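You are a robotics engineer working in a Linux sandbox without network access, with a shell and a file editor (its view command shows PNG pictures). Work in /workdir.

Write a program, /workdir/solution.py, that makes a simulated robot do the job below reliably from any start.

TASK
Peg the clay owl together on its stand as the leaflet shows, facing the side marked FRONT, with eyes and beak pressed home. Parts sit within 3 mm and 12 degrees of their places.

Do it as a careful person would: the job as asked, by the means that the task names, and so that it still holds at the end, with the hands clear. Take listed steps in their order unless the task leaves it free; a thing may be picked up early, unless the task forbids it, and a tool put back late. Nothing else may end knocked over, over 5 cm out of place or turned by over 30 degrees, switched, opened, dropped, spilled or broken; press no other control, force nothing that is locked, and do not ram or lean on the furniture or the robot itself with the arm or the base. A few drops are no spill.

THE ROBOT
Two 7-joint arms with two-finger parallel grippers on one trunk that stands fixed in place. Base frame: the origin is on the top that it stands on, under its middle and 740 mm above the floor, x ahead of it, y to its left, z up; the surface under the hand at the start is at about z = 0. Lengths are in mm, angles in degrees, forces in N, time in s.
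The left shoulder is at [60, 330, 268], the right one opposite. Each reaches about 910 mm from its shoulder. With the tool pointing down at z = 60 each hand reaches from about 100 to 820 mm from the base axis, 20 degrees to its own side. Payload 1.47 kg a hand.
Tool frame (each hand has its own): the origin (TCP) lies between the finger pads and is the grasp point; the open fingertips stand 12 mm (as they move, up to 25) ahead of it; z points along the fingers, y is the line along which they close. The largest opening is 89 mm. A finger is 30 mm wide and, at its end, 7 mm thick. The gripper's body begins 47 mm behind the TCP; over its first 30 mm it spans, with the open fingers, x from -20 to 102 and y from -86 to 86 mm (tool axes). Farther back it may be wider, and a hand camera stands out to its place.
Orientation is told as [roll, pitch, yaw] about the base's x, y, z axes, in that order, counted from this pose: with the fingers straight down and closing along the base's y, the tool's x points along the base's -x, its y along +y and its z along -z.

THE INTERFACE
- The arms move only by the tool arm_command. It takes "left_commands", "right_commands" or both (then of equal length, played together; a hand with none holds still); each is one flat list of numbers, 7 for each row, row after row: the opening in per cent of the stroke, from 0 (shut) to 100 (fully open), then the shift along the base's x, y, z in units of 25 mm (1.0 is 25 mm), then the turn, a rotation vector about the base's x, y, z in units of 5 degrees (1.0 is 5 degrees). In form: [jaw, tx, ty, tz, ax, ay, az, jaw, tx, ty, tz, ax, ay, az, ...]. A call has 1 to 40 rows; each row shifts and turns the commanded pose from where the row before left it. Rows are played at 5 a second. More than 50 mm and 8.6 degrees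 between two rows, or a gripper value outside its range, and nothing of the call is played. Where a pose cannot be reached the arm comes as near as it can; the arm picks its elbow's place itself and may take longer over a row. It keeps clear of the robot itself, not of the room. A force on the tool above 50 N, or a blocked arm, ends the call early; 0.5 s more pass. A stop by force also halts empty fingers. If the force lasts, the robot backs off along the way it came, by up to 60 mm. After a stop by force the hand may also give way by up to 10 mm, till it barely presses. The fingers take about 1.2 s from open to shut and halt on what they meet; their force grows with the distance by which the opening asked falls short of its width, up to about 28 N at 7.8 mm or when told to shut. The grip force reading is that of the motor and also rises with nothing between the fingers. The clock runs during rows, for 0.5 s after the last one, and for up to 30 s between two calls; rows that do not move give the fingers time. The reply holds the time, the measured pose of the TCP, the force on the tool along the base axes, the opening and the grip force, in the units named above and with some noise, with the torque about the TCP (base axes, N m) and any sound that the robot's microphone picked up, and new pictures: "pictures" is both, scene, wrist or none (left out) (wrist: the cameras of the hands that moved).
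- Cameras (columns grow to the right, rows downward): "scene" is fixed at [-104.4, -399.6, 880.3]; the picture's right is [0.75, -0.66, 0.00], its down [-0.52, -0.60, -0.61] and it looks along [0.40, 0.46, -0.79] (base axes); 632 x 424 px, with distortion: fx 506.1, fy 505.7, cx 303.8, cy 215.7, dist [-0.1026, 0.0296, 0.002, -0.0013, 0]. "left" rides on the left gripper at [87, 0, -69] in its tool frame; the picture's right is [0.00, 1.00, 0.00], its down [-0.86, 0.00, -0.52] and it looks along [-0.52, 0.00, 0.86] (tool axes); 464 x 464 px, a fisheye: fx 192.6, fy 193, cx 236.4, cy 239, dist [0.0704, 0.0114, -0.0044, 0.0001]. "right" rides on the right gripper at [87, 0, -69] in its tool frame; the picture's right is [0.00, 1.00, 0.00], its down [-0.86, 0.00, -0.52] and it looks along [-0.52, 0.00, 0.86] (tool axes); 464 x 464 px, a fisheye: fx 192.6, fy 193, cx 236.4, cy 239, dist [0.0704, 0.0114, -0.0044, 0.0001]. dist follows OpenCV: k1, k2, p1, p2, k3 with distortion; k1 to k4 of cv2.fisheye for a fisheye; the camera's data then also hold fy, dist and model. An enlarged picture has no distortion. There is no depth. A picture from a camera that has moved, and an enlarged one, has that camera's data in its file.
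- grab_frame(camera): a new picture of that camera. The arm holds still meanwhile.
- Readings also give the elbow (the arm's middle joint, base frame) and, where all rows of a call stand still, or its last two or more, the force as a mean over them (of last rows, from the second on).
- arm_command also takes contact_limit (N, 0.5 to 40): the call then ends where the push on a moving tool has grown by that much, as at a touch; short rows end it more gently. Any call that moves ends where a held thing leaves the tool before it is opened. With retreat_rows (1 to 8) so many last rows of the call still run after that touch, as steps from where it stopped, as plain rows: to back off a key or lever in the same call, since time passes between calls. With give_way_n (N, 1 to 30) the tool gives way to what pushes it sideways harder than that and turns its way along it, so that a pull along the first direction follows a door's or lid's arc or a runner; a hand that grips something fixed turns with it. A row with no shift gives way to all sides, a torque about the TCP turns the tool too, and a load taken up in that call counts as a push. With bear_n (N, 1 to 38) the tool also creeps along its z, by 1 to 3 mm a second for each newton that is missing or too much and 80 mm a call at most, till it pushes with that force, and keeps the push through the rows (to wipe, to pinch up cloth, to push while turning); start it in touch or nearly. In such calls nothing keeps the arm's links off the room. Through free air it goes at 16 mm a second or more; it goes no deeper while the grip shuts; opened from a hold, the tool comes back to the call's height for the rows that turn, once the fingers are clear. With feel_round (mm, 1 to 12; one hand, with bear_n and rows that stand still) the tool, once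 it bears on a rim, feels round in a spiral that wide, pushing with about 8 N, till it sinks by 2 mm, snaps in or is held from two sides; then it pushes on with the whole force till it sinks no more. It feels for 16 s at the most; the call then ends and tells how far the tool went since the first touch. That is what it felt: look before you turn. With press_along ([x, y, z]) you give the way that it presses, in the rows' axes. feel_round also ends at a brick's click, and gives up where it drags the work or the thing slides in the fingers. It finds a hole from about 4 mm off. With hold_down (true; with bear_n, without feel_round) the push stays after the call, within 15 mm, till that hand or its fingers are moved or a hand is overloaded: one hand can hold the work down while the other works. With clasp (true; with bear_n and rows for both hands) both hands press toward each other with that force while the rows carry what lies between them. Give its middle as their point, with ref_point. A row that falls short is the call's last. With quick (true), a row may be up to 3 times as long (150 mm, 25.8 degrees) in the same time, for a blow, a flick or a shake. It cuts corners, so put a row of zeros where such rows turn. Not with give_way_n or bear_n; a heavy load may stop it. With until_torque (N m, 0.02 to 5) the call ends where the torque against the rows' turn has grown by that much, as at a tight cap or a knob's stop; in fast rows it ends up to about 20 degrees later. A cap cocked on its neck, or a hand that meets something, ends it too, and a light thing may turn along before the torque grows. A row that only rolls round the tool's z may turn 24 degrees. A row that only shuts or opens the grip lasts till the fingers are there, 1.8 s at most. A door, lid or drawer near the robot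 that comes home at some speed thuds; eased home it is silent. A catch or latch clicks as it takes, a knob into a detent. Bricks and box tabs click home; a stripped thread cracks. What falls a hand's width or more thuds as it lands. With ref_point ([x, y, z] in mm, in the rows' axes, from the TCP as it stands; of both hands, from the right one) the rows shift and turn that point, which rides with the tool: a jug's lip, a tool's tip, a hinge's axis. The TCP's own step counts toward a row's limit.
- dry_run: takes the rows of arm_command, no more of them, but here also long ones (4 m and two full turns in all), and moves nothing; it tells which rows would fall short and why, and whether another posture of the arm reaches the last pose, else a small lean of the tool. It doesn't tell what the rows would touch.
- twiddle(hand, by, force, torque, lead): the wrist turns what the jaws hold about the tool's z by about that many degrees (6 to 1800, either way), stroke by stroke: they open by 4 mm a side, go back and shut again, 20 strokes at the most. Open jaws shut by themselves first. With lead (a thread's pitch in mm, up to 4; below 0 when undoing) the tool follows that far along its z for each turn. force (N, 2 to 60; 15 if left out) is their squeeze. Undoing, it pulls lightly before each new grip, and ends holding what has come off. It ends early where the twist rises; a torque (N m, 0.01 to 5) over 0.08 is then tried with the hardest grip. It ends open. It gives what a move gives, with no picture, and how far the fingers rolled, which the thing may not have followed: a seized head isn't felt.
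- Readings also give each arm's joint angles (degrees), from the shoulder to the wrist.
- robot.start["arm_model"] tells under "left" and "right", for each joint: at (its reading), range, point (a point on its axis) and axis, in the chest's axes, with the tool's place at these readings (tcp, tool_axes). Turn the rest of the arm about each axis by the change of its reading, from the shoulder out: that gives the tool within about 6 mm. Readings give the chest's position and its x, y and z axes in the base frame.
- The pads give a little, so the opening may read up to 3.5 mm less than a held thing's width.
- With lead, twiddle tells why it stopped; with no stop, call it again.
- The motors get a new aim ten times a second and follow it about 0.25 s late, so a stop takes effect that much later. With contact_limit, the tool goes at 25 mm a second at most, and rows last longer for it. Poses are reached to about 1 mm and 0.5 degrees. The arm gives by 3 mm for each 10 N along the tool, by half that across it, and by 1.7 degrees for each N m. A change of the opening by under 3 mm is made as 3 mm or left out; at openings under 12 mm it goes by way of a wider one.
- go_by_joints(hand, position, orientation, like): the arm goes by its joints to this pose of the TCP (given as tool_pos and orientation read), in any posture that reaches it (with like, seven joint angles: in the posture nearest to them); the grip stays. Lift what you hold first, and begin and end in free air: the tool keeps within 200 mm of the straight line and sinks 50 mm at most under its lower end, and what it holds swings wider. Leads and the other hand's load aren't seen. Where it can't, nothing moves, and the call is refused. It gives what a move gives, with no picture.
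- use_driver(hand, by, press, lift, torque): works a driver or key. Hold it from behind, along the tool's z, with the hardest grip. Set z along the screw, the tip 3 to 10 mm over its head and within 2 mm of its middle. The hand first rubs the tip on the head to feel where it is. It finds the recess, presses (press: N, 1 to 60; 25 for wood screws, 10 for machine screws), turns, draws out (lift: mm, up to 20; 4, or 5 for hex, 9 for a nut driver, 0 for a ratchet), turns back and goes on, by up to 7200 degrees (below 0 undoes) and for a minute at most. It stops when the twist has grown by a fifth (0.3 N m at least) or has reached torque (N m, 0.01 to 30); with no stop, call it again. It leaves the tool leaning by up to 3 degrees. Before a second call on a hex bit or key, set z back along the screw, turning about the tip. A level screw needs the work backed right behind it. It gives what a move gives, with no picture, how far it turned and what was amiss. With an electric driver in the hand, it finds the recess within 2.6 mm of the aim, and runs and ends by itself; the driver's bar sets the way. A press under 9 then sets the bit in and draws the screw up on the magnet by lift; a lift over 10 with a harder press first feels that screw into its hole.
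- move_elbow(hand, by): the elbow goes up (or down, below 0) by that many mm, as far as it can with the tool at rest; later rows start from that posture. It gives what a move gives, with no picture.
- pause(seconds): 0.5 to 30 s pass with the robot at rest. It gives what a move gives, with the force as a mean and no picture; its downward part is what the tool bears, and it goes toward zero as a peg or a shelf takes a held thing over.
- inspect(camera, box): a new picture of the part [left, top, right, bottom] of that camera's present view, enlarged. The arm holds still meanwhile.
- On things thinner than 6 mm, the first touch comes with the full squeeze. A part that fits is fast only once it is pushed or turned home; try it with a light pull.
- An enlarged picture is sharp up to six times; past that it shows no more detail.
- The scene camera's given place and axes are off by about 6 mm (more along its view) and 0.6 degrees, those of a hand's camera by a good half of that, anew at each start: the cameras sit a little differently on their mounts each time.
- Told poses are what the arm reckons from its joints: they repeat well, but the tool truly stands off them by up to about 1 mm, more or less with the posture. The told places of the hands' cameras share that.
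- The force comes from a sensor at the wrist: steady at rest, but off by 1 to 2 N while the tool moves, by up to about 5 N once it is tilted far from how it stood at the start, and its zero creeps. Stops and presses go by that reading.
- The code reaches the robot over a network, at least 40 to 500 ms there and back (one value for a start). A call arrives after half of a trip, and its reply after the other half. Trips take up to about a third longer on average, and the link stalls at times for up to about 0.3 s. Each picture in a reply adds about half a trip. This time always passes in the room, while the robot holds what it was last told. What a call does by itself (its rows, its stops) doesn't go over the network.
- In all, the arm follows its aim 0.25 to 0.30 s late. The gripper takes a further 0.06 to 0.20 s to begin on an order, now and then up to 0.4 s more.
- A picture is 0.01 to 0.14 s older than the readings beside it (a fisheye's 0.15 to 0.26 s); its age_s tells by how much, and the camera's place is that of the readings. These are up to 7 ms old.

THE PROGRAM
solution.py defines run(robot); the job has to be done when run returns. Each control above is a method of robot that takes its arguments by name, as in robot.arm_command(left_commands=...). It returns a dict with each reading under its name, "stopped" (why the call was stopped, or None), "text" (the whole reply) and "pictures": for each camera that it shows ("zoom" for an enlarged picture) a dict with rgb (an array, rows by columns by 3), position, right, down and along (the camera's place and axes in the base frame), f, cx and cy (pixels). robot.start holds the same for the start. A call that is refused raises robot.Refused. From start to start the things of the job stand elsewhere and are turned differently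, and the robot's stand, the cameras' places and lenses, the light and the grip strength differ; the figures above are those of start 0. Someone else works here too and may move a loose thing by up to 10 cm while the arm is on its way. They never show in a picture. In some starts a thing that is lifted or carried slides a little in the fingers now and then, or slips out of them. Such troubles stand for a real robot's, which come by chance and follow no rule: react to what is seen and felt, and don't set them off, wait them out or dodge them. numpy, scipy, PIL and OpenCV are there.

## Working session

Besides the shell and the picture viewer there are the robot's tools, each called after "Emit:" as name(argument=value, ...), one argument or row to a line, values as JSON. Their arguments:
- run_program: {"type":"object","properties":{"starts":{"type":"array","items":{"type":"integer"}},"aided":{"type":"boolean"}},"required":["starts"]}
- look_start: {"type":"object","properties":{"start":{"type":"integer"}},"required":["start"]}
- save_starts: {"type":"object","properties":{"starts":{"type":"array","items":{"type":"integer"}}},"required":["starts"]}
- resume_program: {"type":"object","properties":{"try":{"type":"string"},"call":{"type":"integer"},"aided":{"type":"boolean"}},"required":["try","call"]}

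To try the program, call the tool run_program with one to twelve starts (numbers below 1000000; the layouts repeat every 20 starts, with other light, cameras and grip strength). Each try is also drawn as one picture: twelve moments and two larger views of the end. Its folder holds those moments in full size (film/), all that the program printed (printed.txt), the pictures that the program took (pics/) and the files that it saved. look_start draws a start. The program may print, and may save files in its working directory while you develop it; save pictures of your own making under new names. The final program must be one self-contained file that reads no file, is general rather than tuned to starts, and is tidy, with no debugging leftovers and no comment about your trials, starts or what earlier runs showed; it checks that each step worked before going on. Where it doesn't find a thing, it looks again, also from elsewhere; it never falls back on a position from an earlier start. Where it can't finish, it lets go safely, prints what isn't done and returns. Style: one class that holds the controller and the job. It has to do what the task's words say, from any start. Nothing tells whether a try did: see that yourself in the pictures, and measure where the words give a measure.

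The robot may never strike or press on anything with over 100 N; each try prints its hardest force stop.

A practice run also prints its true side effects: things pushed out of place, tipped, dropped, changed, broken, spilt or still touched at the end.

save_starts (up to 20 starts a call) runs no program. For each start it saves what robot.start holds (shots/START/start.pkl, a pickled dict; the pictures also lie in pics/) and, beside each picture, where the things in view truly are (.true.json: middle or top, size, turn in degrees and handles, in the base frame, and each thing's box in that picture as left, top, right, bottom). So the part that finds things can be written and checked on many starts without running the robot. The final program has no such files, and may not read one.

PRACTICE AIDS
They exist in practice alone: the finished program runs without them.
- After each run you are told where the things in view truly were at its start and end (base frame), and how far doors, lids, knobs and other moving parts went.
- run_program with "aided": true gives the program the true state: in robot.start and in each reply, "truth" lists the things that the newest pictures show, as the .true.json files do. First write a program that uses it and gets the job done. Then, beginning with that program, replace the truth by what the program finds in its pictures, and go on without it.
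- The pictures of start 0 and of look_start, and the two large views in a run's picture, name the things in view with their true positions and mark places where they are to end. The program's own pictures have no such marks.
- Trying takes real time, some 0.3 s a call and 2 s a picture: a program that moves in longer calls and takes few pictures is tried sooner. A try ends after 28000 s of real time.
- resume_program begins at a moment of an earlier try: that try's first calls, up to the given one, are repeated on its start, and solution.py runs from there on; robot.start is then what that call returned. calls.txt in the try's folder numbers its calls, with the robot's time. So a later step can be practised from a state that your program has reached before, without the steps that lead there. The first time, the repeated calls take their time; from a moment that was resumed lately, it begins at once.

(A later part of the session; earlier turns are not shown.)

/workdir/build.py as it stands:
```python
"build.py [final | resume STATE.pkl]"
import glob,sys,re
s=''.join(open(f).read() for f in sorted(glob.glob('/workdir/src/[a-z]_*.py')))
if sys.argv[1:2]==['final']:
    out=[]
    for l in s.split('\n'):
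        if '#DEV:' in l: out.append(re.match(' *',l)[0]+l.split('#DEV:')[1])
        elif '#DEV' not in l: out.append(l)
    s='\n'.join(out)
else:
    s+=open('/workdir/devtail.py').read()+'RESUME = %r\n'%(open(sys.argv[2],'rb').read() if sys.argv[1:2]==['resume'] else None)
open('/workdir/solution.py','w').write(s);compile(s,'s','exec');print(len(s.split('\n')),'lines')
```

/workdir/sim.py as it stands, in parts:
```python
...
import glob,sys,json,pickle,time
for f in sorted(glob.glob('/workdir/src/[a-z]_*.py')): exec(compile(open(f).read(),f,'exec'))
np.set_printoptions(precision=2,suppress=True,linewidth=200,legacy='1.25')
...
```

```bash
cd /workdir && cat src/h_*.py
```

```text
class OwlBuilder:
    """Finds the parts, plans the arms' moves and pegs the owl together."""

    def __init__(self, robot):
        self.robot, self.reply = robot, robot.start
        self.random = np.random.default_rng(1)
        self.jaws = {hand: 100.0 for hand in HANDS}
        self.held = {hand: None for hand in HANDS}
        self.things, self.walls, self.wall_solids, self.obstacles, self.strains = [], [], [], [], {}
        self.edges = None
        pictures = robot.start["pictures"]
        self.gains = {camera: white_balance(picture["rgb"]) for camera, picture in pictures.items()}
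        self.lenses = {hand: lens_of(pictures[hand]) for hand in HANDS}
        self.told_mounts = {hand: inverse(self.tool(hand)) @ camera_pose(pictures[hand]) for hand in HANDS}
        self.mounts = {hand: np.eye(4) for hand in HANDS}

    # ------------------------------------------------------------ readings and plain moves

    def tool(self, hand):
        return tool_pose(self.reply, hand)

    def joints(self, hand):
        return np.array(self.reply[hand + "_joint angles"], float)

    def width(self, hand):
        return self.reply[hand + "_width"]

    def note(self, reply):
        """Takes in new readings; tells whether the call ran to its end."""
        self.reply = reply
        for hand, thing in self.held.items():
            if thing:
                thing.T = self.tool(hand) @ thing.grip
        if reply["stopped"]: LOG("STOP", reply["stopped"])  #DEV
        return not reply["stopped"]

    def move(self, hand, way, step=30.0, rest=0, **options):
        """Moves the tool straight from pose to pose, so many mm in each row, then holds it for some rows."""
        rows, A = [], self.tool(hand)
        for B in np.reshape(way, (-1, 4, 4)):
            shift, turned = B[:3, 3] - A[:3, 3], turn_vector(B[:3, :3] @ A[:3, :3].T)
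            count = int(max(1, np.ceil(norm(shift) / step), np.ceil(norm(turned) / 6)))
            rows += [[self.jaws[hand], *shift / count / 25, *turned / count / 5]] * count
            A = B
        rows += [[self.jaws[hand]] + [0] * 6] * rest
        return all(self.note(self.robot.arm_command(**{hand + "_commands": np.ravel(rows[i:i + 40]).tolist()}, **options))
                   for i in range(0, len(rows), 40))

    def set_jaws(self, hand, opening):
        wanted = float(np.clip(100 * opening / STROKE, 0, 100))
        if wanted != self.jaws[hand]:
            self.jaws[hand] = wanted
            self.move(hand, [], rest=3)

    def settle(self):
        self.note(self.robot.pause(seconds=0.5))

    # ------------------------------------------------------------ keeping clear

    def named(self, kind):
        return next((thing for thing in self.things if thing.kind == kind), None)

    def standing(self, but=None):
        """The known things that are in no hand."""
        return [t for t in self.things if t is not but and all(t is not h for h in self.held.values())]

    def map_obstacles(self):
        self.strains = {}
        self.obstacles = self.walls + TRUNK_BOXES
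        for thing in self.standing():
            if thing.kind == "leaflet":
                self.obstacles.append(box(thing.T @ spin(Y * 28), (-2, -215, 0), (300, 215, 303)))
            elif apply(thing.T, thing.shape.hull)[:, 2].max() > 20:
                self.obstacles += [box(thing.T, p.middle - p.half, p.middle + p.half) for p in thing.shape.pieces[:3]]

    def on_tool(self, hand):
        """Balls that cover a hand and what it holds."""
        balls, thing = hand_balls(self.width(hand)), self.held[hand]
        return np.r_[[[*apply(thing.grip, thing.shape.middle), thing.shape.reach]], balls] if thing else balls

    def ball_room(self, centres, radii, floor):
        """The least room that balls keep from the obstacles and from a height."""
        distance = np.min([box_distance(block, centres) for block in self.obstacles], 0)
        return (np.minimum(distance, centres[..., 2] - floor) - radii).min(-1)

    def room(self, hand, joints, working=False, other=None):
        """The room that an arm has to spare in each of some postures.

        At work the hand itself is checked elsewhere; on the way it keeps above all loose things, and clear
        of the other arm, which has the given postures or stands as it does."""
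        centres, radii, links = arm_balls(hand, joints, hand_balls(40) if working else self.on_tool(hand))
        outer = (links >= 2) & (links < (8 if working else 9))
        margins = np.select([links == 8, links == 6], [8, 10 if working else 18], 24)
        room = [self.ball_room(centres[:, outer], (radii + margins)[outer], 10 if working else FLIGHT_FLOOR)]
        camera = np.arange(len(links)) >= len(links) - 3
        for a, b in ((links >= 6, links <= 3), (links == 5, links <= 2), (camera, (links == 4) | (links == 5))):
            room.append(2 * (ball_gap(centres[:, a], radii[a], centres[:, b], radii[b]) - 10))
        theirs, their_radii, their_links = arm_balls(OTHER[hand], self.joints(OTHER[hand]) if other is None else other,
                                                     self.on_tool(OTHER[hand]))
        k = their_links <= (1 if working else 8)
        room.append(ball_gap(centres, radii, theirs[:, k].reshape(-1, 3), np.tile(their_radii[k], len(theirs))) - 22)
        return np.min(room, 0)

    def strain(self, hand, joints, working=False, other=None):
        """How awkward postures are; inf where they cannot be taken."""
        room, agile, free = self.room(hand, joints, working, other), agility(hand, joints), joint_room(joints)
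        cost = 4 * ramp(room, 30, 0) ** 2 + 3 * ramp(agile, 0.2, 0.06) + 2 * ramp(free, 22, 7)
        return np.where((room > 0) & (agile > 0.06) & (free > 7), cost, np.inf)

    def advance(self, hand, a, b):
        """The last posture with room on the way from a to b; a cramped start may be left."""
        track = np.linspace(a, b, int(np.abs(b - a).max() / 2.5) + 2)
        room = self.room(hand, track)
        blocked = np.flatnonzero(room < np.minimum(np.maximum.accumulate(room) - 2, 0))
        return b if not len(blocked) else track[max(blocked[0] - 3, 0)]

    def route(self, hand, goal):
        """Postures through which the arm gets to the goal, found by growing a tree from either end."""
        start = self.joints(hand)
        if self.advance(hand, start, goal) is goal:
            return [goal]
        trees = [[start]], [[goal]]
        for i in range(160):
            aim = np.clip(self.random.normal((start + goal) / 2, 20 + i / 2), JOINT_LOW + 12, JOINT_HIGH - 16)
            for tree in trees[::1 - 2 * (i % 2)]:
                branch = min(tree, key=lambda way: norm(way[-1] - aim))
                aim, wanted = self.advance(hand, branch[-1], aim), aim
                tree.append(branch + [aim])
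            if aim is wanted:
                way, out = trees[0][-1] + trees[1][-1][-2::-1], [start]
                while len(way) > 1:
                    k = next((k for k in range(len(way) - 1, 1, -1) if self.advance(hand, way[0], way[k]) is way[k]), 1)
                    way = way[k:]
                    out.append(way[0])
                return self.eased(hand, out)
        return None

    def eased(self, hand, way):
        """A route with its corners moved so that it is shorter and has more room."""
        def cost(a, b, c):
            track = np.concatenate([np.linspace(p, q, int(np.abs(q - p).max() / 2.5) + 2) for p, q in ((a, b), (b, c))])
            room = self.room(hand, track)
            return norm(b - a) + norm(c - b) + (6 * ramp(room, 30, 0) ** 2 + 100 * np.maximum(-room, 0)).sum()

        for k in range(1, len(way) - 1):
            least = cost(*way[k - 1:k + 2])
            for _ in range(12):
                corner = np.clip(self.random.normal(way[k], 8), JOINT_LOW + 12, JOINT_HIGH - 16)
                found = cost(way[k - 1], corner, way[k + 1])
                if found < least:
                    least, way[k] = found, corner
        return way[1:]

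    def go(self, hand, goal):
        """Takes an arm to a posture through free air; tells whether it got there."""
        way, refusals = None, 0
        for _ in range(20):
            now = self.joints(hand)
            if not way or self.advance(hand, now, way[0]) is not way[0]:
                way = self.route(hand, goal)
            if not way or refusals > 2:
                return False
            legs = int(np.abs(way[0] - now).max() / (70 - 20 * refusals)) + 1
            posture = now + (way[0] - now) / legs
            T = tool_of(hand, posture)
            try:
                arrived = self.note(self.robot.go_by_joints(hand=hand, position=T[:3, 3].tolist(),
                                                            orientation=orientation_of(T).tolist(), like=posture.tolist()))
            except self.robot.Refused as e:  #DEV:except self.robot.Refused:
                LOG("REFUSED", hand, e, now.round(), posture.round())  #DEV
                way, refusals = None, refusals + 1
                continue
            if not arrived:
                return False
            if legs == 1:
                way.pop(0)
                if not way:
                    return True
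        return False

    def go_to_any(self, options, other=None):
        """Takes a hand to one of its tool poses, given as {hand: (poses, costs)}; gives the hand, or None."""
        found = []
        for hand, (poses, costs) in options.items():
            joints, which = postures(hand, poses, 18, 14)
            cost = np.asarray(costs)[which] + norm((joints - self.joints(hand)) * JOINT_EFFORT) / 40
            order, good = np.argsort(cost)[:3000], []
            for batch in np.array_split(order, len(order) // 150 + 1) if len(order) else ():
                total = cost[batch] + self.strain(hand, joints[batch], other=other)
                good += [(c, hand, q) for c, q in zip(total, joints[batch]) if c < np.inf]
                if len(good) > 25:
                    break
            found += good
        found.sort(key=lambda f: f[0])
        return next((hand for _, hand, q in found[:20:6] if self.go(hand, q)), None)

    def make_way(self, hand, other):
        """Parks an arm on its own side, clear of the given postures of the other one."""
        places = list(product((120, 250, 380), (300, 380, 460), (260, 400, 520), range(-90, 91, 45)))
        poses = [pose((x, -y * SIDE[hand], z), turn(Z * yaw) @ TOOL_DOWN) for x, y, z, yaw in places]
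        return self.go_to_any({hand: (poses, [-y / 100 for _, y, _, _ in places])}, other)

    def tracks(self, hand, way):
        """The postures in which an arm can follow a way, as (steps, tracks, 7), and their strain."""
        joints = postures(hand, way[0])[0]
        joints = joints[self.strain(hand, joints, True) < np.inf] if len(joints) else joints
        if not len(joints):
            return None, np.array([np.inf])
        steps = [T for A, B in zip(way, way[1:]) for T in straight(A, B, 25, 8)]
        track = np.r_[joints[None], follow(hand, joints, steps)]
        strain = self.strain(hand, track.reshape(-1, 7), True).reshape(len(track), -1).max(0)
        centres, radii, links = arm_balls(hand, track[-1], np.zeros((0, 4)))
        high = self.ball_room(centres[:, links >= 2], radii[links >= 2] + 24, FLIGHT_FLOOR) > 0
        return track, np.where(high & (np.abs(np.diff(track, axis=0)).max((0, 2)) < 20), strain, np.inf)

    def stage(self, hand, way):
        """Takes the hand to the outer end of a way, in a posture from which it can follow the way in."""
        self.map_obstacles()
        track, strain = self.tracks(hand, way)
        if strain.min() == np.inf:
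            return False
        cost = strain + norm((track[-1] - self.joints(hand)) * JOINT_EFFORT) / 120
        other = OTHER[hand]
        for i, k in enumerate(np.argsort(cost)[[0, 0, len(cost) // 4, len(cost) // 2]]):
            if cost[k] == np.inf:
                break
            if i == 1 or self.room(other, self.joints(other), other=track[:, k])[0] < 0 or self.crowds(hand, track[:, k]):
                swept = np.r_[track[:, k], np.linspace(self.joints(hand), track[-1, k], 5)]
                if not (self.make_way(other, swept) or self.make_way(other, track[:, k])):
                    continue
            if self.go(hand, track[-1, k]):
                return True
        return False

    def crowds(self, hand, track):
        """Whether the other arm stands close to any of these postures."""
        centres, radii, _ = arm_balls(hand, track, self.on_tool(hand))
        theirs, their_radii, links = arm_balls(OTHER[hand], self.joints(OTHER[hand]), self.on_tool(OTHER[hand]))
        return ball_gap(centres, radii, theirs[0, links >= 2], their_radii[links >= 2]).min() < 45

    # ------------------------------------------------------------ looking

    def view_of(self, camera, picture):
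        T = camera_pose(picture)
        if camera in HANDS:
            T = pose((self.tool(camera) @ self.told_mounts[camera])[:3, 3], T[:3, :3]) @ self.mounts[camera]
        return Record(rgb=np.float32(picture["rgb"] * self.gains[camera]), T=T, lens=lens_of(picture), hand=camera,
                      robot=robot_solids(self.reply) + [(np.eye(4), TRUNK.pieces)], slack=(0.4, 0.05), shown=None)

    def camera(self, hand):
        return Record(T=self.tool(hand) @ self.told_mounts[hand] @ self.mounts[hand], lens=self.lenses[hand])

    def frame(self, hand):
        return self.view_of(hand, self.robot.grab_frame(camera=hand)["pictures"][hand])

    def zoom(self, hand, point, size):
        """An enlarged view of what lies within so many mm about a point."""
        camera = self.camera(hand)
        half = np.clip(np.arctan(size / 2 / norm(point - camera.T[:3, 3])) * camera.lens.K[0, 0], 38, 130)
        middle = np.clip(project(camera, point), half, 464 - half)
        edges = np.r_[middle - half, middle + half].round().astype(int).tolist()
        return self.view_of(hand, self.robot.inspect(camera=hand, box=edges)["pictures"]["zoom"])

    def sees(self, hand, point, solids, farthest=420):
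        camera = self.camera(hand).T
        way = point - camera[:3, 3]
        return (norm(way) < farthest and angle_between(way, camera[:3, 2]) < 45
                and not hidden(camera[:3, 3], point + 12 * all_round(6), robot_solids(self.reply), 6).any()
                and not hidden(camera[:3, 3], point[None], solids).any())

    def aim(self, points, earlier=(), hands=HANDS, heights=(52, 75), distance=250, but=None, other=None):
        """Brings a free hand's camera to where it sees the points from a new side; gives that hand, or None."""
        self.map_obstacles()
        points = np.atleast_2d(points)
        hands = [hand for hand in hands if not self.held[hand]]
        solids = as_solids(t for t in self.things if t is not but) + [(np.eye(4), TRUNK.pieces)]
        solids += robot_solids(self.reply, [hand for hand in HANDS if hand not in hands])
        sides = []
        for around, height in product(np.arange(0, 360, 15) + self.random.uniform(0, 15), heights):
            side = turn(Z * around) @ turn(-Y * height) @ X
            cost = 25 * hidden(points[0] + side * distance, points, solids, 1.0, 3.0).mean()
            for view in earlier:
                cost += 12 * ramp(abs(unit(view.T[:3, 3] - points[0]) @ side), 0.4, 1) ** 2
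            sides.append((cost, side))
        sides.sort(key=lambda s: s[0])
        for chosen, reach in ((sides[:len(sides) // 2], distance), (sides, 1.4 * distance)):
            cameras = np.array([pose(points[0] + side * reach, turn_onto(Z, -side)) for _, side in chosen])
            cameras = (cameras[:, None] @ CAMERA_TURNS).reshape(-1, 4, 4)
            costs = np.repeat([cost for cost, _ in chosen], len(CAMERA_TURNS))
            hand = self.go_to_any({h: (cameras @ inverse(self.told_mounts[h]), costs) for h in hands}, other)
            if hand:
                self.settle()
                return hand
        return None

    def look_round(self, point, size, count, views=(), **options):
        """Adds enlarged views of a point, from different sides, till there are so many."""
        views = list(views)
        for _ in range(count - len(views)):
            hand = self.aim(point, views, **options)
            if hand:
                views.append(self.zoom(hand, point, size))
        return views

    # ------------------------------------------------------------ learning what is where

    def find_room(self, frames):
        """Finds the walls, the stand, the leaflet and the peg blocks, as far as they are not known."""
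        self.edges, (left_wall, right_wall) = table_edges(frames)
        (_, right), (far, left) = self.edges
        spans = (((far - 8, -2000, -50), (2000, 2000, 2000)),
                 ((-2000, left - 5, -50), (2000, 2000, 2000 if left_wall else 60)),
                 ((-2000, -2000, -50), (2000, right + 5, 2000 if right_wall else 60)))
        self.walls = [box(np.eye(4), *span) for span in spans]
        self.wall_solids = [(np.eye(4), [piece(corners(*span), None) for span in spans])]
        self.find_fixtures(frames)

    def find_fixtures(self, frames):
        for kind in FOOTPRINTS:
            T = None if self.named(kind) else find_fixture(kind, frames, self.standing(), self.edges)
            if T is not None:
                self.things.append(new_thing(kind, T, (8, 8, 0.5, 0.2, 0.2, 4)))

    def fit_fixture(self, thing, views, turns, mounts=None):
        """Fits a large thing closely, trying it turned in so many ways."""
        trials = [new_thing(thing.kind, thing.T @ spin(Z * 360 * k / turns), thing.doubt) for k in range(turns)]
        for trial in trials:
            trial.mounts = mounts and dict(mounts)
            adjust([trial], views, self.standing(thing), (14, 9, 6, 3, 2, 1, 1), trial.mounts)
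        best = max(trials, key=lambda trial: trial.agreement)
        LOG("fixture", thing.kind, best.T[:3, 3], [round(t.agreement, 2) for t in trials]); SHOW(thing.kind, views, [best])  #DEV
        if best.agreement > 0.4:
            thing.T, thing.agreement = best.T, best.agreement
            if mounts:
                mounts.update(best.mounts)

    def calibrate(self):
        """Measures the stand, and by it how each camera sits on its hand."""
        stand, views = self.named("stand"), []
        for hand in HANDS:
            own = self.look_round(apply(stand.T, (0, 0, 45)), 200, 2, hands=[hand], heights=(60, 85), but=stand)
            views += self.look_round(apply(stand.T, (0, 0, 45)), 200, 4, own, hands=[hand], heights=(38, 50), but=stand)
            self.make_way(hand, None)
        self.fit_fixture(stand, views, 4, self.mounts)
        LOG("mounts", [(m[:3, 3], turn_vector(m[:3, :3])) for m in self.mounts.values()])  #DEV
        return stand.agreement > 0.6

    def overlook(self, spread):
        """Wide views of the whole table from above."""
        frames = []
        (_, right), (far, left) = self.edges
        for hand, y in (("left", min(left - 250, 280)), ("right", max(right + 250, -280))):
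            for x in (170, far - 300):
                point = np.array([x, y, 0]) + self.random.uniform(-spread, spread, 3) * [1, 2, 0]
                if self.aim(point, hands=[hand], heights=(80,), distance=380):
                    frames.append(self.frame(hand))
        return frames

    def missing(self):
        kinds = [step.kind for step in STEPS]
        return [kind for kind in SHAPES if sum(t.kind == kind for t in self.things) < kinds.count(kind)]

    def spots(self, frames):
        """Places where wide views show clay that belongs to no known thing, the likeliest first."""
        spots = []
        for frame in frames:
            for patch in patches(from_above(frame), self.things, 5):
                place = patch.place[:2]
                if (place > np.maximum(self.edges[0] + 15, (-60, -900))).all() and (place < self.edges[1] - 20).all():
                    spot = next((s for s in spots if s.colour == patch.colour
                                 and off_line(patch, s.place) < 12 + 0.4 * np.sqrt(s.area)), None)
                    if spot is None:
                        spots.append(spot := Record(**vars(patch), lines=[], views=[]))
                    spot.lines.append(patch)
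                    place = crossing(spot.lines)
                    spot.place = place if 0 < place[2] < 130 else min(spot.lines, key=lambda p: p.way[2]).place
                    spot.area = np.median([p.area for p in spot.lines])
        return sorted(spots, key=lambda s: -min(s.area, 300) * min(len(s.lines), 3) / (2 if s.colour == "grey" else 1))

    def supports(self):
        return [t for t in self.things if t.kind in ("stand", "low block", "tall block")]

    def examine(self, spot, waiting):
        """Looks closely at a spot and takes in the parts that lie there; the waiting spots share the looks."""
        for count in (2, 3, 5):
            kinds = [kind for kind in self.missing() if (SHAPES[kind].colour == "grey") == (spot.colour == "grey")]
            if not kinds:
                return
            for _ in range(count - len(spot.views)):
                hand = self.aim(spot.place + 8 * Z, spot.views)
                for s in [spot] + waiting if hand else ():
                    sight = self.camera(hand).T[:3, 3] - s.place
                    if s is spot or (len(s.views) < 2 and len(s.lines) > 1 and unit(sight)[2] > 0.7
                                     and self.sees(hand, s.place + 15 * Z, as_solids(self.things))
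                                     and all(angle_between(sight, v.T[:3, 3] - s.place) > 30 for v in s.views)):
                        s.views.append(self.zoom(hand, s.place, 50 + np.sqrt(s.area)))
            while kinds:
                seen = [[p for p in patches(view, self.things, 1.5, spot.place[2])
                         if (p.colour == "grey") == (spot.colour == "grey") and p.area > 70
                         and off_line(p, spot.place) < 20 + 0.4 * np.sqrt(spot.area)] for view in spot.views]
                sets = [s for s in product(*[s[:4] for s in seen if s]) if len(s) > 1]
                if not sets:
                    if any(seen) and count == 2:
                        break
                    return
                lines = min(sets, key=lambda s: sum(off_line(p, crossing(s)) + 0.1 * off_line(p, spot.place) for p in s))
                kinds.sort(key=lambda k: abs(np.log(SHAPES[k].area / max(p.area for p in lines)))
                           + 3 * np.mean([SHAPES[k].colour != p.colour for p in lines]))
                thing = recognise(kinds, spot.views, self.things, crossing(lines), max(p.area for p in lines), self.random)
                LOG("examine", spot.place, spot.colour, round(spot.area), len(spot.views), thing and (thing.kind, round(thing.agreement, 2), middle_of(thing), round(angle_between(thing.T[:3, 2], Z)), lowest(thing.shape, thing.T).round(1))); SHOW("examine", spot.views, [thing] if thing else [])  #DEV
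                if not thing or thing.agreement < {2: 0.8, 3: 0.7, 5: 0.55}[count]:
                    if count == 3 and (not thing or thing.agreement < 0.3):
                        return
                    break
                self.take_in(thing, spot.views)
                kinds = [kind for kind in kinds if kind in self.missing()]

    def take_in(self, thing, views):
        """Adds a part to the known things; the body's front is told by its dots."""
        height = lowest(thing.shape, thing.T)
        if abs(height) < 1.5:
            thing.T = shifted(thing.T, -Z * height * 0.7)
        if thing.shape.twins == 0:
            thing.T = min((thing.T @ spin(Z * a) for a in range(180)), key=lambda T: abs(T[2, 0]))
        self.things.append(thing)
        for _ in range(4) if thing.kind == "body" else ():
            sides = thing.T, thing.T @ spin(Z * 180)
            front, back = ([c - 1.1 for c in (breast_contrast(T, view) for view in views) if c] for T in sides)
            LOG("dots", np.round(front, 2), np.round(back, 2))  #DEV
            if max(front + back, default=0) > 0.03:
                thing.T = sides[int(sum(back) > sum(front))]
                break
            views = self.look_round(middle_of(thing), 100, len(views) + 1, views, heights=(40,), but=thing)

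    def gather(self, frames=(), wanted=None):
        """Looks for the parts whose places are not known, from new places each time."""
        for attempt in range(4):
            if not (wanted in self.missing() if wanted else self.missing()):
                return
            frames = frames if frames and not attempt else self.overlook(40 * attempt)
            self.find_fixtures(frames)
            for thing in self.supports():
                if not thing.agreement:
                    views = self.look_round(middle_of(thing), 2.3 * thing.shape.reach, 2, distance=300, but=thing)
                    self.fit_fixture(thing, views, 2 // thing.shape.twins)
            spots = self.spots(frames)[:18]
            LOG("spots", [(s.place.round(), s.colour, round(s.area), len(s.lines)) for s in spots])  #DEV
            while spots:
                spot = spots.pop(0)
                if all(norm(middle_of(t) - spot.place) > 0.6 * t.shape.reach for t in self.things if t.shape.grips):
                    self.examine(spot, spots[:12])

    def forget(self, thing):
        LOG("forget", thing.kind)  #DEV
        self.things = [t for t in self.things if t is not thing]

    def unmoved(self, hand):
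        """Forgets the loose things that a wide view shows to be gone; tells whether all are still there."""
        frame, gone = self.frame(hand), []
        for thing in self.standing():
            points = apply(thing.T, thing.shape.core)
            way = points - frame.T[:3, 3]
            shown = (angle_between(way, frame.T[:3, 2]) < 58) & (norm(way) < 25 * thing.shape.reach)
            shown &= ~hidden(frame.T[:3, 3], points, frame.robot + as_solids(t for t in self.things if t is not thing), 3, 25)
            bare = likeness(sample(frame.rgb, project(frame, points)[None])[0], "green") > 0.5
            if thing.step is None and thing.kind != "stand" and (bare & shown).sum() > 0.35 * len(points):
                gone.append(thing)
        for thing in gone:
            self.forget(thing)
        return not gone

    def get_bearings(self):
        """Learns the room and the cameras' mounts, and finds all parts; tells whether the stand was found."""
        frames = [self.view_of(camera, picture) for camera, picture in self.robot.start["pictures"].items()]
        self.find_room(frames)
        for attempt in range(3):
            if self.named("stand") and self.calibrate():
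                frames = self.overlook(0)
                self.forget(self.named("leaflet"))
                self.find_room(frames + [self.view_of("scene", self.robot.start["pictures"]["scene"])])
                self.gather(frames)
                return True
            frames += self.overlook(30 * attempt)
            self.things = []
            self.find_room(frames)
        return False
```

```bash
cd /workdir && cat src/i_*.py
```

```text
    # ------------------------------------------------------------ planning grasps

    def lying_site(self, thing, T):
        """Where a part lies, or is to lie, with the way out of there."""
        poses = twins_of(thing.shape, T) if thing.shape.twins == 0 else T[None]
        return Record(poses=poses, costs=np.zeros(len(poses)), outs=np.tile(32 * Z, (len(poses), 1)),
                      solids=self.solids_near(T, thing), shape=thing.shape)

    def seat_site(self, thing, step):
        """A part's seat; it may be let go somewhat short of it."""
        seat = self.seat_of(step)
        options = list(product((0, 2, 4), twins_of(thing.shape, seat)))
        out = seat[:3, 2] * (step.slide + 10) - seat[:3, 1] * (4 if step.kind == "wing" else 0)
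        return Record(poses=np.array([T @ pose(Z * short) for short, T in options]),
                      costs=np.array([1.2 * short for short, _ in options]),
                      outs=np.array([out - seat[:3, 2] * short for short, _ in options]),
                      solids=self.solids_near(seat, thing), shape=thing.shape)

    def seat_of(self, step):
        return self.named(step.carrier).T @ step.seat

    def solids_near(self, T, but):
        near = [t for t in self.standing(but) if norm(middle_of(t) - T[:3, 3]) < 180 + t.shape.reach]
        return as_solids(near) + [(np.eye(4), TRUNK.pieces)] + self.wall_solids

    def way_out(self, tool, out, balls, points, solids):
        """A free way for the hand from a pose, first by the given shift and then on into open air."""
        hover = shifted(tool, out)
        ways = [Z, unit(Z - tool[:3, 2]), -tool[:3, 2]] + list(unit(ring(1, 1, 8)))
        stages = np.array([shifted(hover, way * length) for length in (5, 30, 55, 80, 110, 150) for way in ways])
        centres = balls[:, :3] @ tool[:3, :3].T + stages[:, None, :3, 3]
        for stage in stages[self.ball_room(centres, balls[:, 3] + 16, FLIGHT_FLOOR) > 0][:8]:
            if gaps(points, straight(hover, stage, 12), solids).min() > 1.5:
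                return [tool, hover, stage]
        return None

    def access(self, hand, grasp, site, limit, thorough):
        """The best way for a hand to get to a site with a grasp, if that costs less than the limit."""
        tools, width, best = site.poses @ grasp.tool, grasp.width, None
        keys = [(hand, *np.round(T[:3, 3] / 25), *np.round(T[:3, 1:3].ravel() * 12)) for T in tools]
        costs = site.costs + [self.strains.get(key, 0) for key in keys]
        hopeful = np.flatnonzero(costs < limit)
        if not len(hopeful):
            return None
        costs = costs[hopeful] + gap_cost(gaps(hand_points(width, width + 5, False), tools[hopeful], site.solids))
        for k, least in zip(hopeful[np.argsort(costs)], np.sort(costs)):
            if least >= limit:
                break
            if keys[k] not in self.strains:
                joints = postures(hand, tools[k])[0]
                self.strains[keys[k]] = self.strain(hand, joints, True).min() if len(joints) else np.inf
                least += self.strains[keys[k]]
            found = Record(cost=least)
            if thorough and least < limit:
                found = self.close_check(hand, grasp, site, k, limit - self.strains[keys[k]])
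            if found and found.cost < limit:
                best, limit = found, found.cost - 0.7
        return best

    def close_check(self, hand, grasp, site, k, limit):
        """Checks all the way to one pose of a site, and finds how wide the jaws may open there."""
        tool, width, part = site.poses[k] @ grasp.tool, grasp.width, [(site.poses[k], site.shape.pieces)]
        sweep = [shifted(tool, site.outs[k] * share) for share in (0, 0.1, 0.25, 0.45, 0.7, 1)]
        points = hand_points(width, width + 5, True)
        gap = gaps(points, tool, site.solids)[0]
        if site.costs[k] + gap_cost(gap) < limit:
            gap = gaps(points, sweep, site.solids).min()
        cost = site.costs[k] + gap_cost(gap)
        if cost >= limit or gaps(hand_points(width + 5, width + 5, True), sweep, part).min() < LEAST_GAP:
            return None
        balls = np.r_[hand_balls(width + 12), [[*apply(inverse(grasp.tool), site.shape.middle), site.shape.reach]]]
        way = self.way_out(tool, site.outs[k], balls, points, site.solids)
        if way is None:
            return None
        opening = next((width + more for more in (12, 8) if gaps(hand_points(width, width + more, True), sweep,
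                                                                 site.solids + part).min() > min(gap, 2.5) - 0.1), width + 5)
        return Record(cost=cost + self.tracks(hand, way)[1].min(), way=way, opening=opening, T=site.poses[k])

    def transfer(self, options, source, target, limit=40.0):
        """The best hand and grasp for taking a part from one site to another, or None."""
        best = None
        for grasp in options:
            for hand in HANDS if grasp.bound < limit else ():
                for thorough in (False, True):
                    put = self.access(hand, grasp, target, limit - grasp.bound, thorough)
                    take = put and self.access(hand, grasp, source, limit - grasp.cost - put.cost, thorough)
                    if not take:
                        break
                else:
                    best = Record(cost=grasp.cost + put.cost + take.cost, hand=hand, grasp=grasp, take=take, put=put,
                                  target=target)
                    limit = best.cost - 0.7
        return best

    def free_places(self, thing):
        """Places on the table with room round them, the best first."""
        stand = self.named("stand").T[:3, 3]
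        places = np.array(list(product(np.arange(150, 560, 30.0), np.arange(-480, 481, 30.0), [10])))
        room = np.min([piece_distance(p, apply(inverse(T), places)) for T, pieces in
                       as_solids(self.standing(thing)) + [(np.eye(4), TRUNK.pieces)] for p in pieces], 0)
        wide = self.ball_room((places + 150 * Z)[:, None], 0, -100)
        arms = np.min([norm(places[:, :2] - shoulder(hand)[:2]) for hand in HANDS], 0)
        worth = np.minimum(room, 90) + np.minimum(wide, 200) / 3 + np.minimum(arms, 300) / 3 - norm(places - stand) / 30
        worth += self.random.uniform(0, 15, len(worth))
        return [p[:2] for p in places[np.argsort(-worth)][room[np.argsort(-worth)] > thing.shape.reach + 15]]

    def plan(self, thing, step):
        """How to take a part to its seat, or else to a place on the table from which it can be taken there."""
        self.map_obstacles()
        shape, source, seat = thing.shape, self.lying_site(thing, thing.T), self.seat_site(thing, step)
        options = grasps(shape, thing.T)
        best = self.transfer(options, source, seat, 24)
        if best:
            best.step = step
        places = self.free_places(thing) if not best or best.cost > 18 else []
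        if not places or not self.transfer(options, source, source):
            return best
        limit = best.cost if best else 60
        later = {tilt: grasps(shape, laid(shape, (0, 0), 0, tilt)) for _, tilt in shape.lays}
        for i in range(24):
            place, yaw = places[i % len(places)], i * 137.5
            for letting, lying in shape.lays:
                extra = 4 + abs(letting - lying) / 8
                second = self.transfer(later[lying], self.lying_site(thing, laid(shape, place, yaw, lying)), seat,
                                       min(limit - extra, 17))
                first = second and self.transfer(options, source, self.lying_site(thing, laid(shape, place, yaw, letting, 0.7)),
                                                 limit - extra - second.cost)
                if first:
                    best, first.step = first, None
                    best.cost += extra + second.cost
                    limit = best.cost - 2
            if best and i > best.cost / 5:
                break
        return best

    # ------------------------------------------------------------ handling parts

    def holds(self, hand):
        """Whether the part is still between the jaws; if not, its place is no longer known."""
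        thing = self.held[hand]
        if thing and self.width(hand) < 2.5:
            LOG("LOST", thing.kind, self.width(hand))  #DEV
            self.held[hand] = None
            self.forget(thing)
        return self.held[hand] is not None

    def refit(self, thing, views, doubt, carrier=None):
        """Fits a part, and what is to carry it, anew to fresh views; tells whether it was found."""
        trials = [new_thing(thing.kind, thing.T, doubt)]
        if carrier:
            trials.append(new_thing(carrier.kind, carrier.T, (0.6, 0.05) if carrier.kind == "stand" else (0.7, 2)))
        others = [t for t in self.things if t is not thing and t is not carrier]
        adjust(trials, views, others, (3.5, 2.5, 1.5, 1, 0.7, 0.5, 0.5))
        if trials[0].agreement < 0.7:
            found = recognise([thing.kind], views, others + trials[1:], middle_of(thing), 2 * thing.shape.area, self.random,
                              thing.T)
            LOG("  sought", round(trials[0].agreement, 2), found and round(found.agreement, 2))  #DEV
            if found and found.agreement > trials[0].agreement + 0.1:
                trials[0].T = nearest_twin(thing.shape, found.T, thing.T)
                adjust(trials, views, others, (1.5, 1, 0.7, 0.5))
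        LOG("  refit", thing.kind, len(views), [(round(t.agreement, 2), t.seen) for t in trials], *misfit(thing.shape, trials[0].T, thing.T)); SHOW(thing.kind, views, trials)  #DEV
        if trials[0].agreement < 0.45:
            return False
        thing.T = trials[0].T
        if carrier and trials[1].agreement > 0.3:
            carrier.T = trials[1].T
        for hand in HANDS:
            if self.held[hand] is thing:
                thing.grip = inverse(self.tool(hand)) @ thing.T
        return True

    def close_up(self, hand, thing):
        view = self.zoom(hand, middle_of(thing), 2 * thing.shape.reach + 25)
        view.slack = (0.15, 0.03)
        return view

    def take(self, thing, plan):
        """Picks a part up; tells whether it is in the hand."""
        hand, (tool, hover, stage) = plan.hand, plan.take.way
        self.set_jaws(hand, plan.take.opening)
        if not self.stage(hand, plan.take.way) or not self.unmoved(hand):
            return False
        before = apply(inverse(thing.T), apply(tool, 20 * Z))
        there = (self.move(hand, [stage, hover], rest=2, contact_limit=10)
                 and self.refit(thing, [self.close_up(hand, thing)], (0.8, 0.8, 0.3, 0.5, 0.5, 1.5)))
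        shift = apply(thing.T, before) - apply(tool, 20 * Z)
        if there and norm(shift) < 2.5 and differ(thing.shape, thing.T, plan.take.T) < 4:
            tool = shifted(tool, shift)
            self.move(hand, [shifted(hover, shift), tool], step=3, contact_limit=5)
            LOG("  down", self.tool(hand)[:3, 3] - tool[:3, 3], self.reply[hand + "_force"])  #DEV
            if apart(self.tool(hand), tool)[0] < 2.5:
                self.set_jaws(hand, 0)
                LOG("  width", self.width(hand), plan.grasp.width, self.reply[hand + "_force"], self.reply[hand + "_grasp_force"])  #DEV
                thing.grip = inverse(self.tool(hand)) @ thing.T
                self.held[hand] = thing
        self.move(hand, hover, step=8)
        self.move(hand, stage, rest=2)
        if self.holds(hand):
            self.refit(thing, [self.close_up(hand, thing)], (1.2, 6))
            return True
        self.forget(thing)
        return False

    def carry(self, hand, site):
        """Carries the held part to the way into a site; gives that way, or None."""
        self.map_obstacles()
        thing = self.held[hand]
        put = self.access(hand, Record(tool=inverse(thing.grip), width=self.held_width(hand)), site, 60, True)
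        LOG("  carry", put and round(put.cost, 1))  #DEV
        if put and self.stage(hand, put.way) and self.move(hand, put.way[2], rest=1) and self.holds(hand):
            return put
        return None

    def held_width(self, hand):
        x, y, z = apply(self.held[hand].grip, self.held[hand].shape.skin).T
        y = y[(np.abs(x) < 15.5) & (z < fingertip(self.width(hand)))]
        return round(max(np.ptp(y) if len(y) else 0, self.width(hand)))

    def let_go(self, hand, put):
        """Opens the jaws and draws the hand back."""
        self.held[hand] = None
        self.set_jaws(hand, put.opening)
        tool = self.tool(hand)
        self.move(hand, shifted(tool, put.way[1][:3, 3] - put.way[0][:3, 3]), step=5)
        self.move(hand, put.way[2], rest=1)

    def lay(self, hand, site):
        """Lays the held part down at a site; tells whether that could be done."""
        thing, put = self.held[hand], self.carry(hand, site)
        if put:
            self.move(hand, put.way[1])
            self.move(hand, put.way[0], step=3, contact_limit=4)
            self.let_go(hand, put)
            self.forget(thing)
        return not self.holds(hand)

    def insert(self, hand, step):
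        """Sets the held part into its seat, lining it up under both hands' cameras."""
        thing, carrier, other = self.held[hand], self.named(step.carrier), OTHER[hand]
        put = self.carry(hand, self.seat_site(thing, step))
        if not put:
            return False
        seat = self.seat_of(step)
        home, short = inverse(seat) @ put.T, apply(inverse(seat), put.T[:3, 3])[2]
        self.move(hand, put.way[1], contact_limit=6)
        mouth = apply(seat, Z * (step.slide if step.slide > 12 else 0))
        keys = [mouth + seat[:3, 2] * 6, mouth + seat[:3, 2] * 0.5, mouth + seat[:3, 2] * 14, middle_of(thing)]
        track = follow(hand, self.joints(hand), straight(put.way[1], put.way[0]) + straight(put.way[0], put.way[2], 30))[:, 0]
        self.set_jaws(other, STROKE)
        size, between_them = 2 * thing.shape.reach + 45, (mouth + middle_of(thing)) / 2
        views = []
        for _ in range(2):
            if self.aim(keys, views + [self.camera(hand)], [other], (20, 32), 230, thing, track):
                views.append(self.zoom(other, between_them, size))
        watching = bool(views)
        for attempt in range(4):
            if not self.holds(hand) or not self.refit(thing, views + [self.close_up(hand, thing)],
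                                                      (1, 1.5) if attempt else (2, 6), carrier):
                self.move(hand, put.way[1:])
                return False
            ready = self.seat_of(step) @ home @ pose(Z * (step.slide + 2.5 - short))
            LOG("  off", *misfit(thing.shape, thing.T, ready))  #DEV
            lined_up = attempt and apart(thing.T, ready)[0] < 0.8 and apart(thing.T, ready)[1] < 2
            self.move(hand, ready @ inverse(thing.grip), step=4, rest=2)
            if lined_up:
                break
            views = [self.zoom(other, between_them, size)] if watching else []
        goal = self.seat_of(step) @ home
        for limit, beyond in ((6, 0.5), (15, 3), (30, 8)):
            self.move(hand, goal @ pose(-Z * beyond) @ inverse(thing.grip), step=2, contact_limit=limit)
            LOG("  push", limit, *misfit(thing.shape, thing.T, goal), self.reply[hand + "_force"], self.width(hand)); SHOW("push", [self.zoom(other, between_them, size)], [thing])  #DEV
            if misfit(thing.shape, thing.T, goal)[0][2] < 0.7:
                break
        self.let_go(hand, put)
        views = [self.zoom(h, middle_of(thing), size) for h in HANDS if self.sees(h, middle_of(thing), [])]
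        if self.refit(thing, views, (1.5, 4), carrier):
            LOG("  SEATED", thing.kind, *misfit(thing.shape, thing.T, self.seat_of(step)))  #DEV
            if norm(misfit(thing.shape, thing.T, self.seat_of(step))[0]) < 8:
                thing.step = step
                return True
        self.forget(thing)
        return False

    def do_step(self, step):
        for attempt in range(3):
            self.gather()
            plans = [(self.plan(t, step), t) for t in self.things if t.kind == step.kind and t.step is None]
            plans = [(plan, thing) for plan, thing in plans if plan]
            if plans:
                plan, thing = min(plans, key=lambda p: p[0].cost)
                LOG("PLAN", step.kind, plan.hand, "direct" if plan.step else "relay", round(plan.cost, 1), middle_of(thing), "tilts", angle_between(plan.take.way[0][:3, 2], -Z).round(), angle_between(plan.put.way[0][:3, 2], -Z).round(), "in tool", apply(inverse(plan.grasp.tool), thing.shape.grips[0][0]))  #DEV
                if self.take(thing, plan):
                    if not plan.step:
                        self.lay(plan.hand, plan.target)
                    elif self.insert(plan.hand, step):
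                        return True
                    if self.holds(plan.hand):
                        return False
        return False

    def build(self):
        if not self.get_bearings():
            print("Not done: the stand was not found.")
            return
        for step in STEPS:
            if not self.do_step(step):
                print("Not done:", step.kind)
                return


def run(robot):
    OwlBuilder(robot).build()
```

```bash
cd /workdir && python3 - <<'E'
s=open('sim.py').read()
s=s.replace("for f in sorted(glob.glob('/workdir/src/[a-z]_*.py')): exec(compile(open(f).read(),f,'exec'))",
"_s=''.join(open(f).read() for f in sorted(glob.glob('/workdir/src/[a-z]_*.py')));open('/tmp/all.py','w').write(_s);exec(compile(_s,'/tmp/all.py','exec'))")
s="import os;os.environ['OPENBLAS_NUM_THREADS']='1'\n"+s
open('sim.py','w').write(s)
E
timeout 500 python3 sim.py 0
```

```text
0 foot:l 6 39/0 short2 m4 (9+0s) | foot:l RELAY 14 1/1 m3 (19+0s) | tail:l 9 42/50 m5 (1+1s) | body:l 1 30/30 m6 (2+0s) | wing:l 1 5/70 m3 (2+0s) | wing:r 1 15/80 m9 (1+1s) | head:l 1 0/0 m7 (1+2s) | eye:r 13 40/56 m11 (80+1s) | eye:r 13 20/80 short2 m8 (22+3s) | beak:l 18 30/60 short4 m10 (26+1s) | tuft:l 17 5/90 short4 m7 (13+1s) | tuft:NONE@[ 180. -306.    6.](11s)
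```

```bash
cd /workdir && python3 build.py && (timeout 3000 python3 sim.py 1 2 3 4 5 6 7 8 9 10 > v/sim1.txt 2>&1 &)
```

```text
1958 lines
```

Emit:
run_program(
  starts=[1],
  aided=true,
)

```text
start 1: the program ran to its end; ended at 558 s after 360 calls; force stops 0; side effects: none; picture: runs/006_start1/film.png
truly, at the start (base frame, mm): owl body middle [398.0, 326.0, 33.0], turned -21.0 degrees; owl head middle [288.0, 205.0, 20.0], turned -102.0 degrees; ear tuft middle [437.0, 120.0, 6.0], turned 174.0 degrees; owl foot middle [470.0, 54.0, 8.0], turned -116.0 degrees; owl wing middle [498.0, 135.0, 6.0], turned 109.0 degrees; ear tuft middle [150.0, 13.0, 6.0], turned -8.0 degrees; owl foot middle [244.0, -2.0, 8.0], turned 114.0 degrees; owl wing middle [102.0, 33.0, 6.0], turned -80.0 degrees; owl tail middle [215.0, -181.0, 6.0], turned -37.0 degrees; owl eye middle [308.0, -246.0, 21.0], turned -88.0 degrees; owl eye middle [447.0, -431.0, 11.0], turned -73.0 degrees; owl beak middle [355.0, -244.0, 26.0], turned -88.0 degrees; tall peg block middle [423.0, 200.0, 27.0], turned -90.0 degrees; low peg block middle [329.0, -220.0, 11.0], turned -88.0 degrees; owl leaflet middle [629.0, 0.0, 133.0], turned -90.0 degrees
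truly, at the end (base frame, mm): owl body middle [398.0, 326.0, 33.0], turned -21.0 degrees; owl head middle [288.0, 205.0, 20.0], turned -102.0 degrees; ear tuft middle [437.0, 120.0, 6.0], turned 174.0 degrees; owl foot middle [323.0, 17.0, 37.0], turned -110.0 degrees; owl wing middle [498.0, 135.0, 6.0], turned 109.0 degrees; ear tuft middle [150.0, 13.0, 6.0], turned -8.0 degrees; owl foot middle [323.0, -17.0, 37.0], turned -70.0 degrees; owl wing middle [102.0, 33.0, 6.0], turned -80.0 degrees; owl tail middle [215.0, -181.0, 6.0], turned -37.0 degrees; owl eye middle [308.0, -246.0, 21.0], turned -88.0 degrees; owl eye middle [447.0, -431.0, 11.0], turned -73.0 degrees; owl beak middle [355.0, -244.0, 26.0], turned -88.0 degrees; low peg block middle [329.0, -220.0, 11.0], turned -88.0 degrees; tall peg block middle [423.0, 200.0, 27.0], turned -90.0 degrees; owl leaflet middle [629.0, 0.0, 133.0], turned -90.0 degrees
Not done: tail
```

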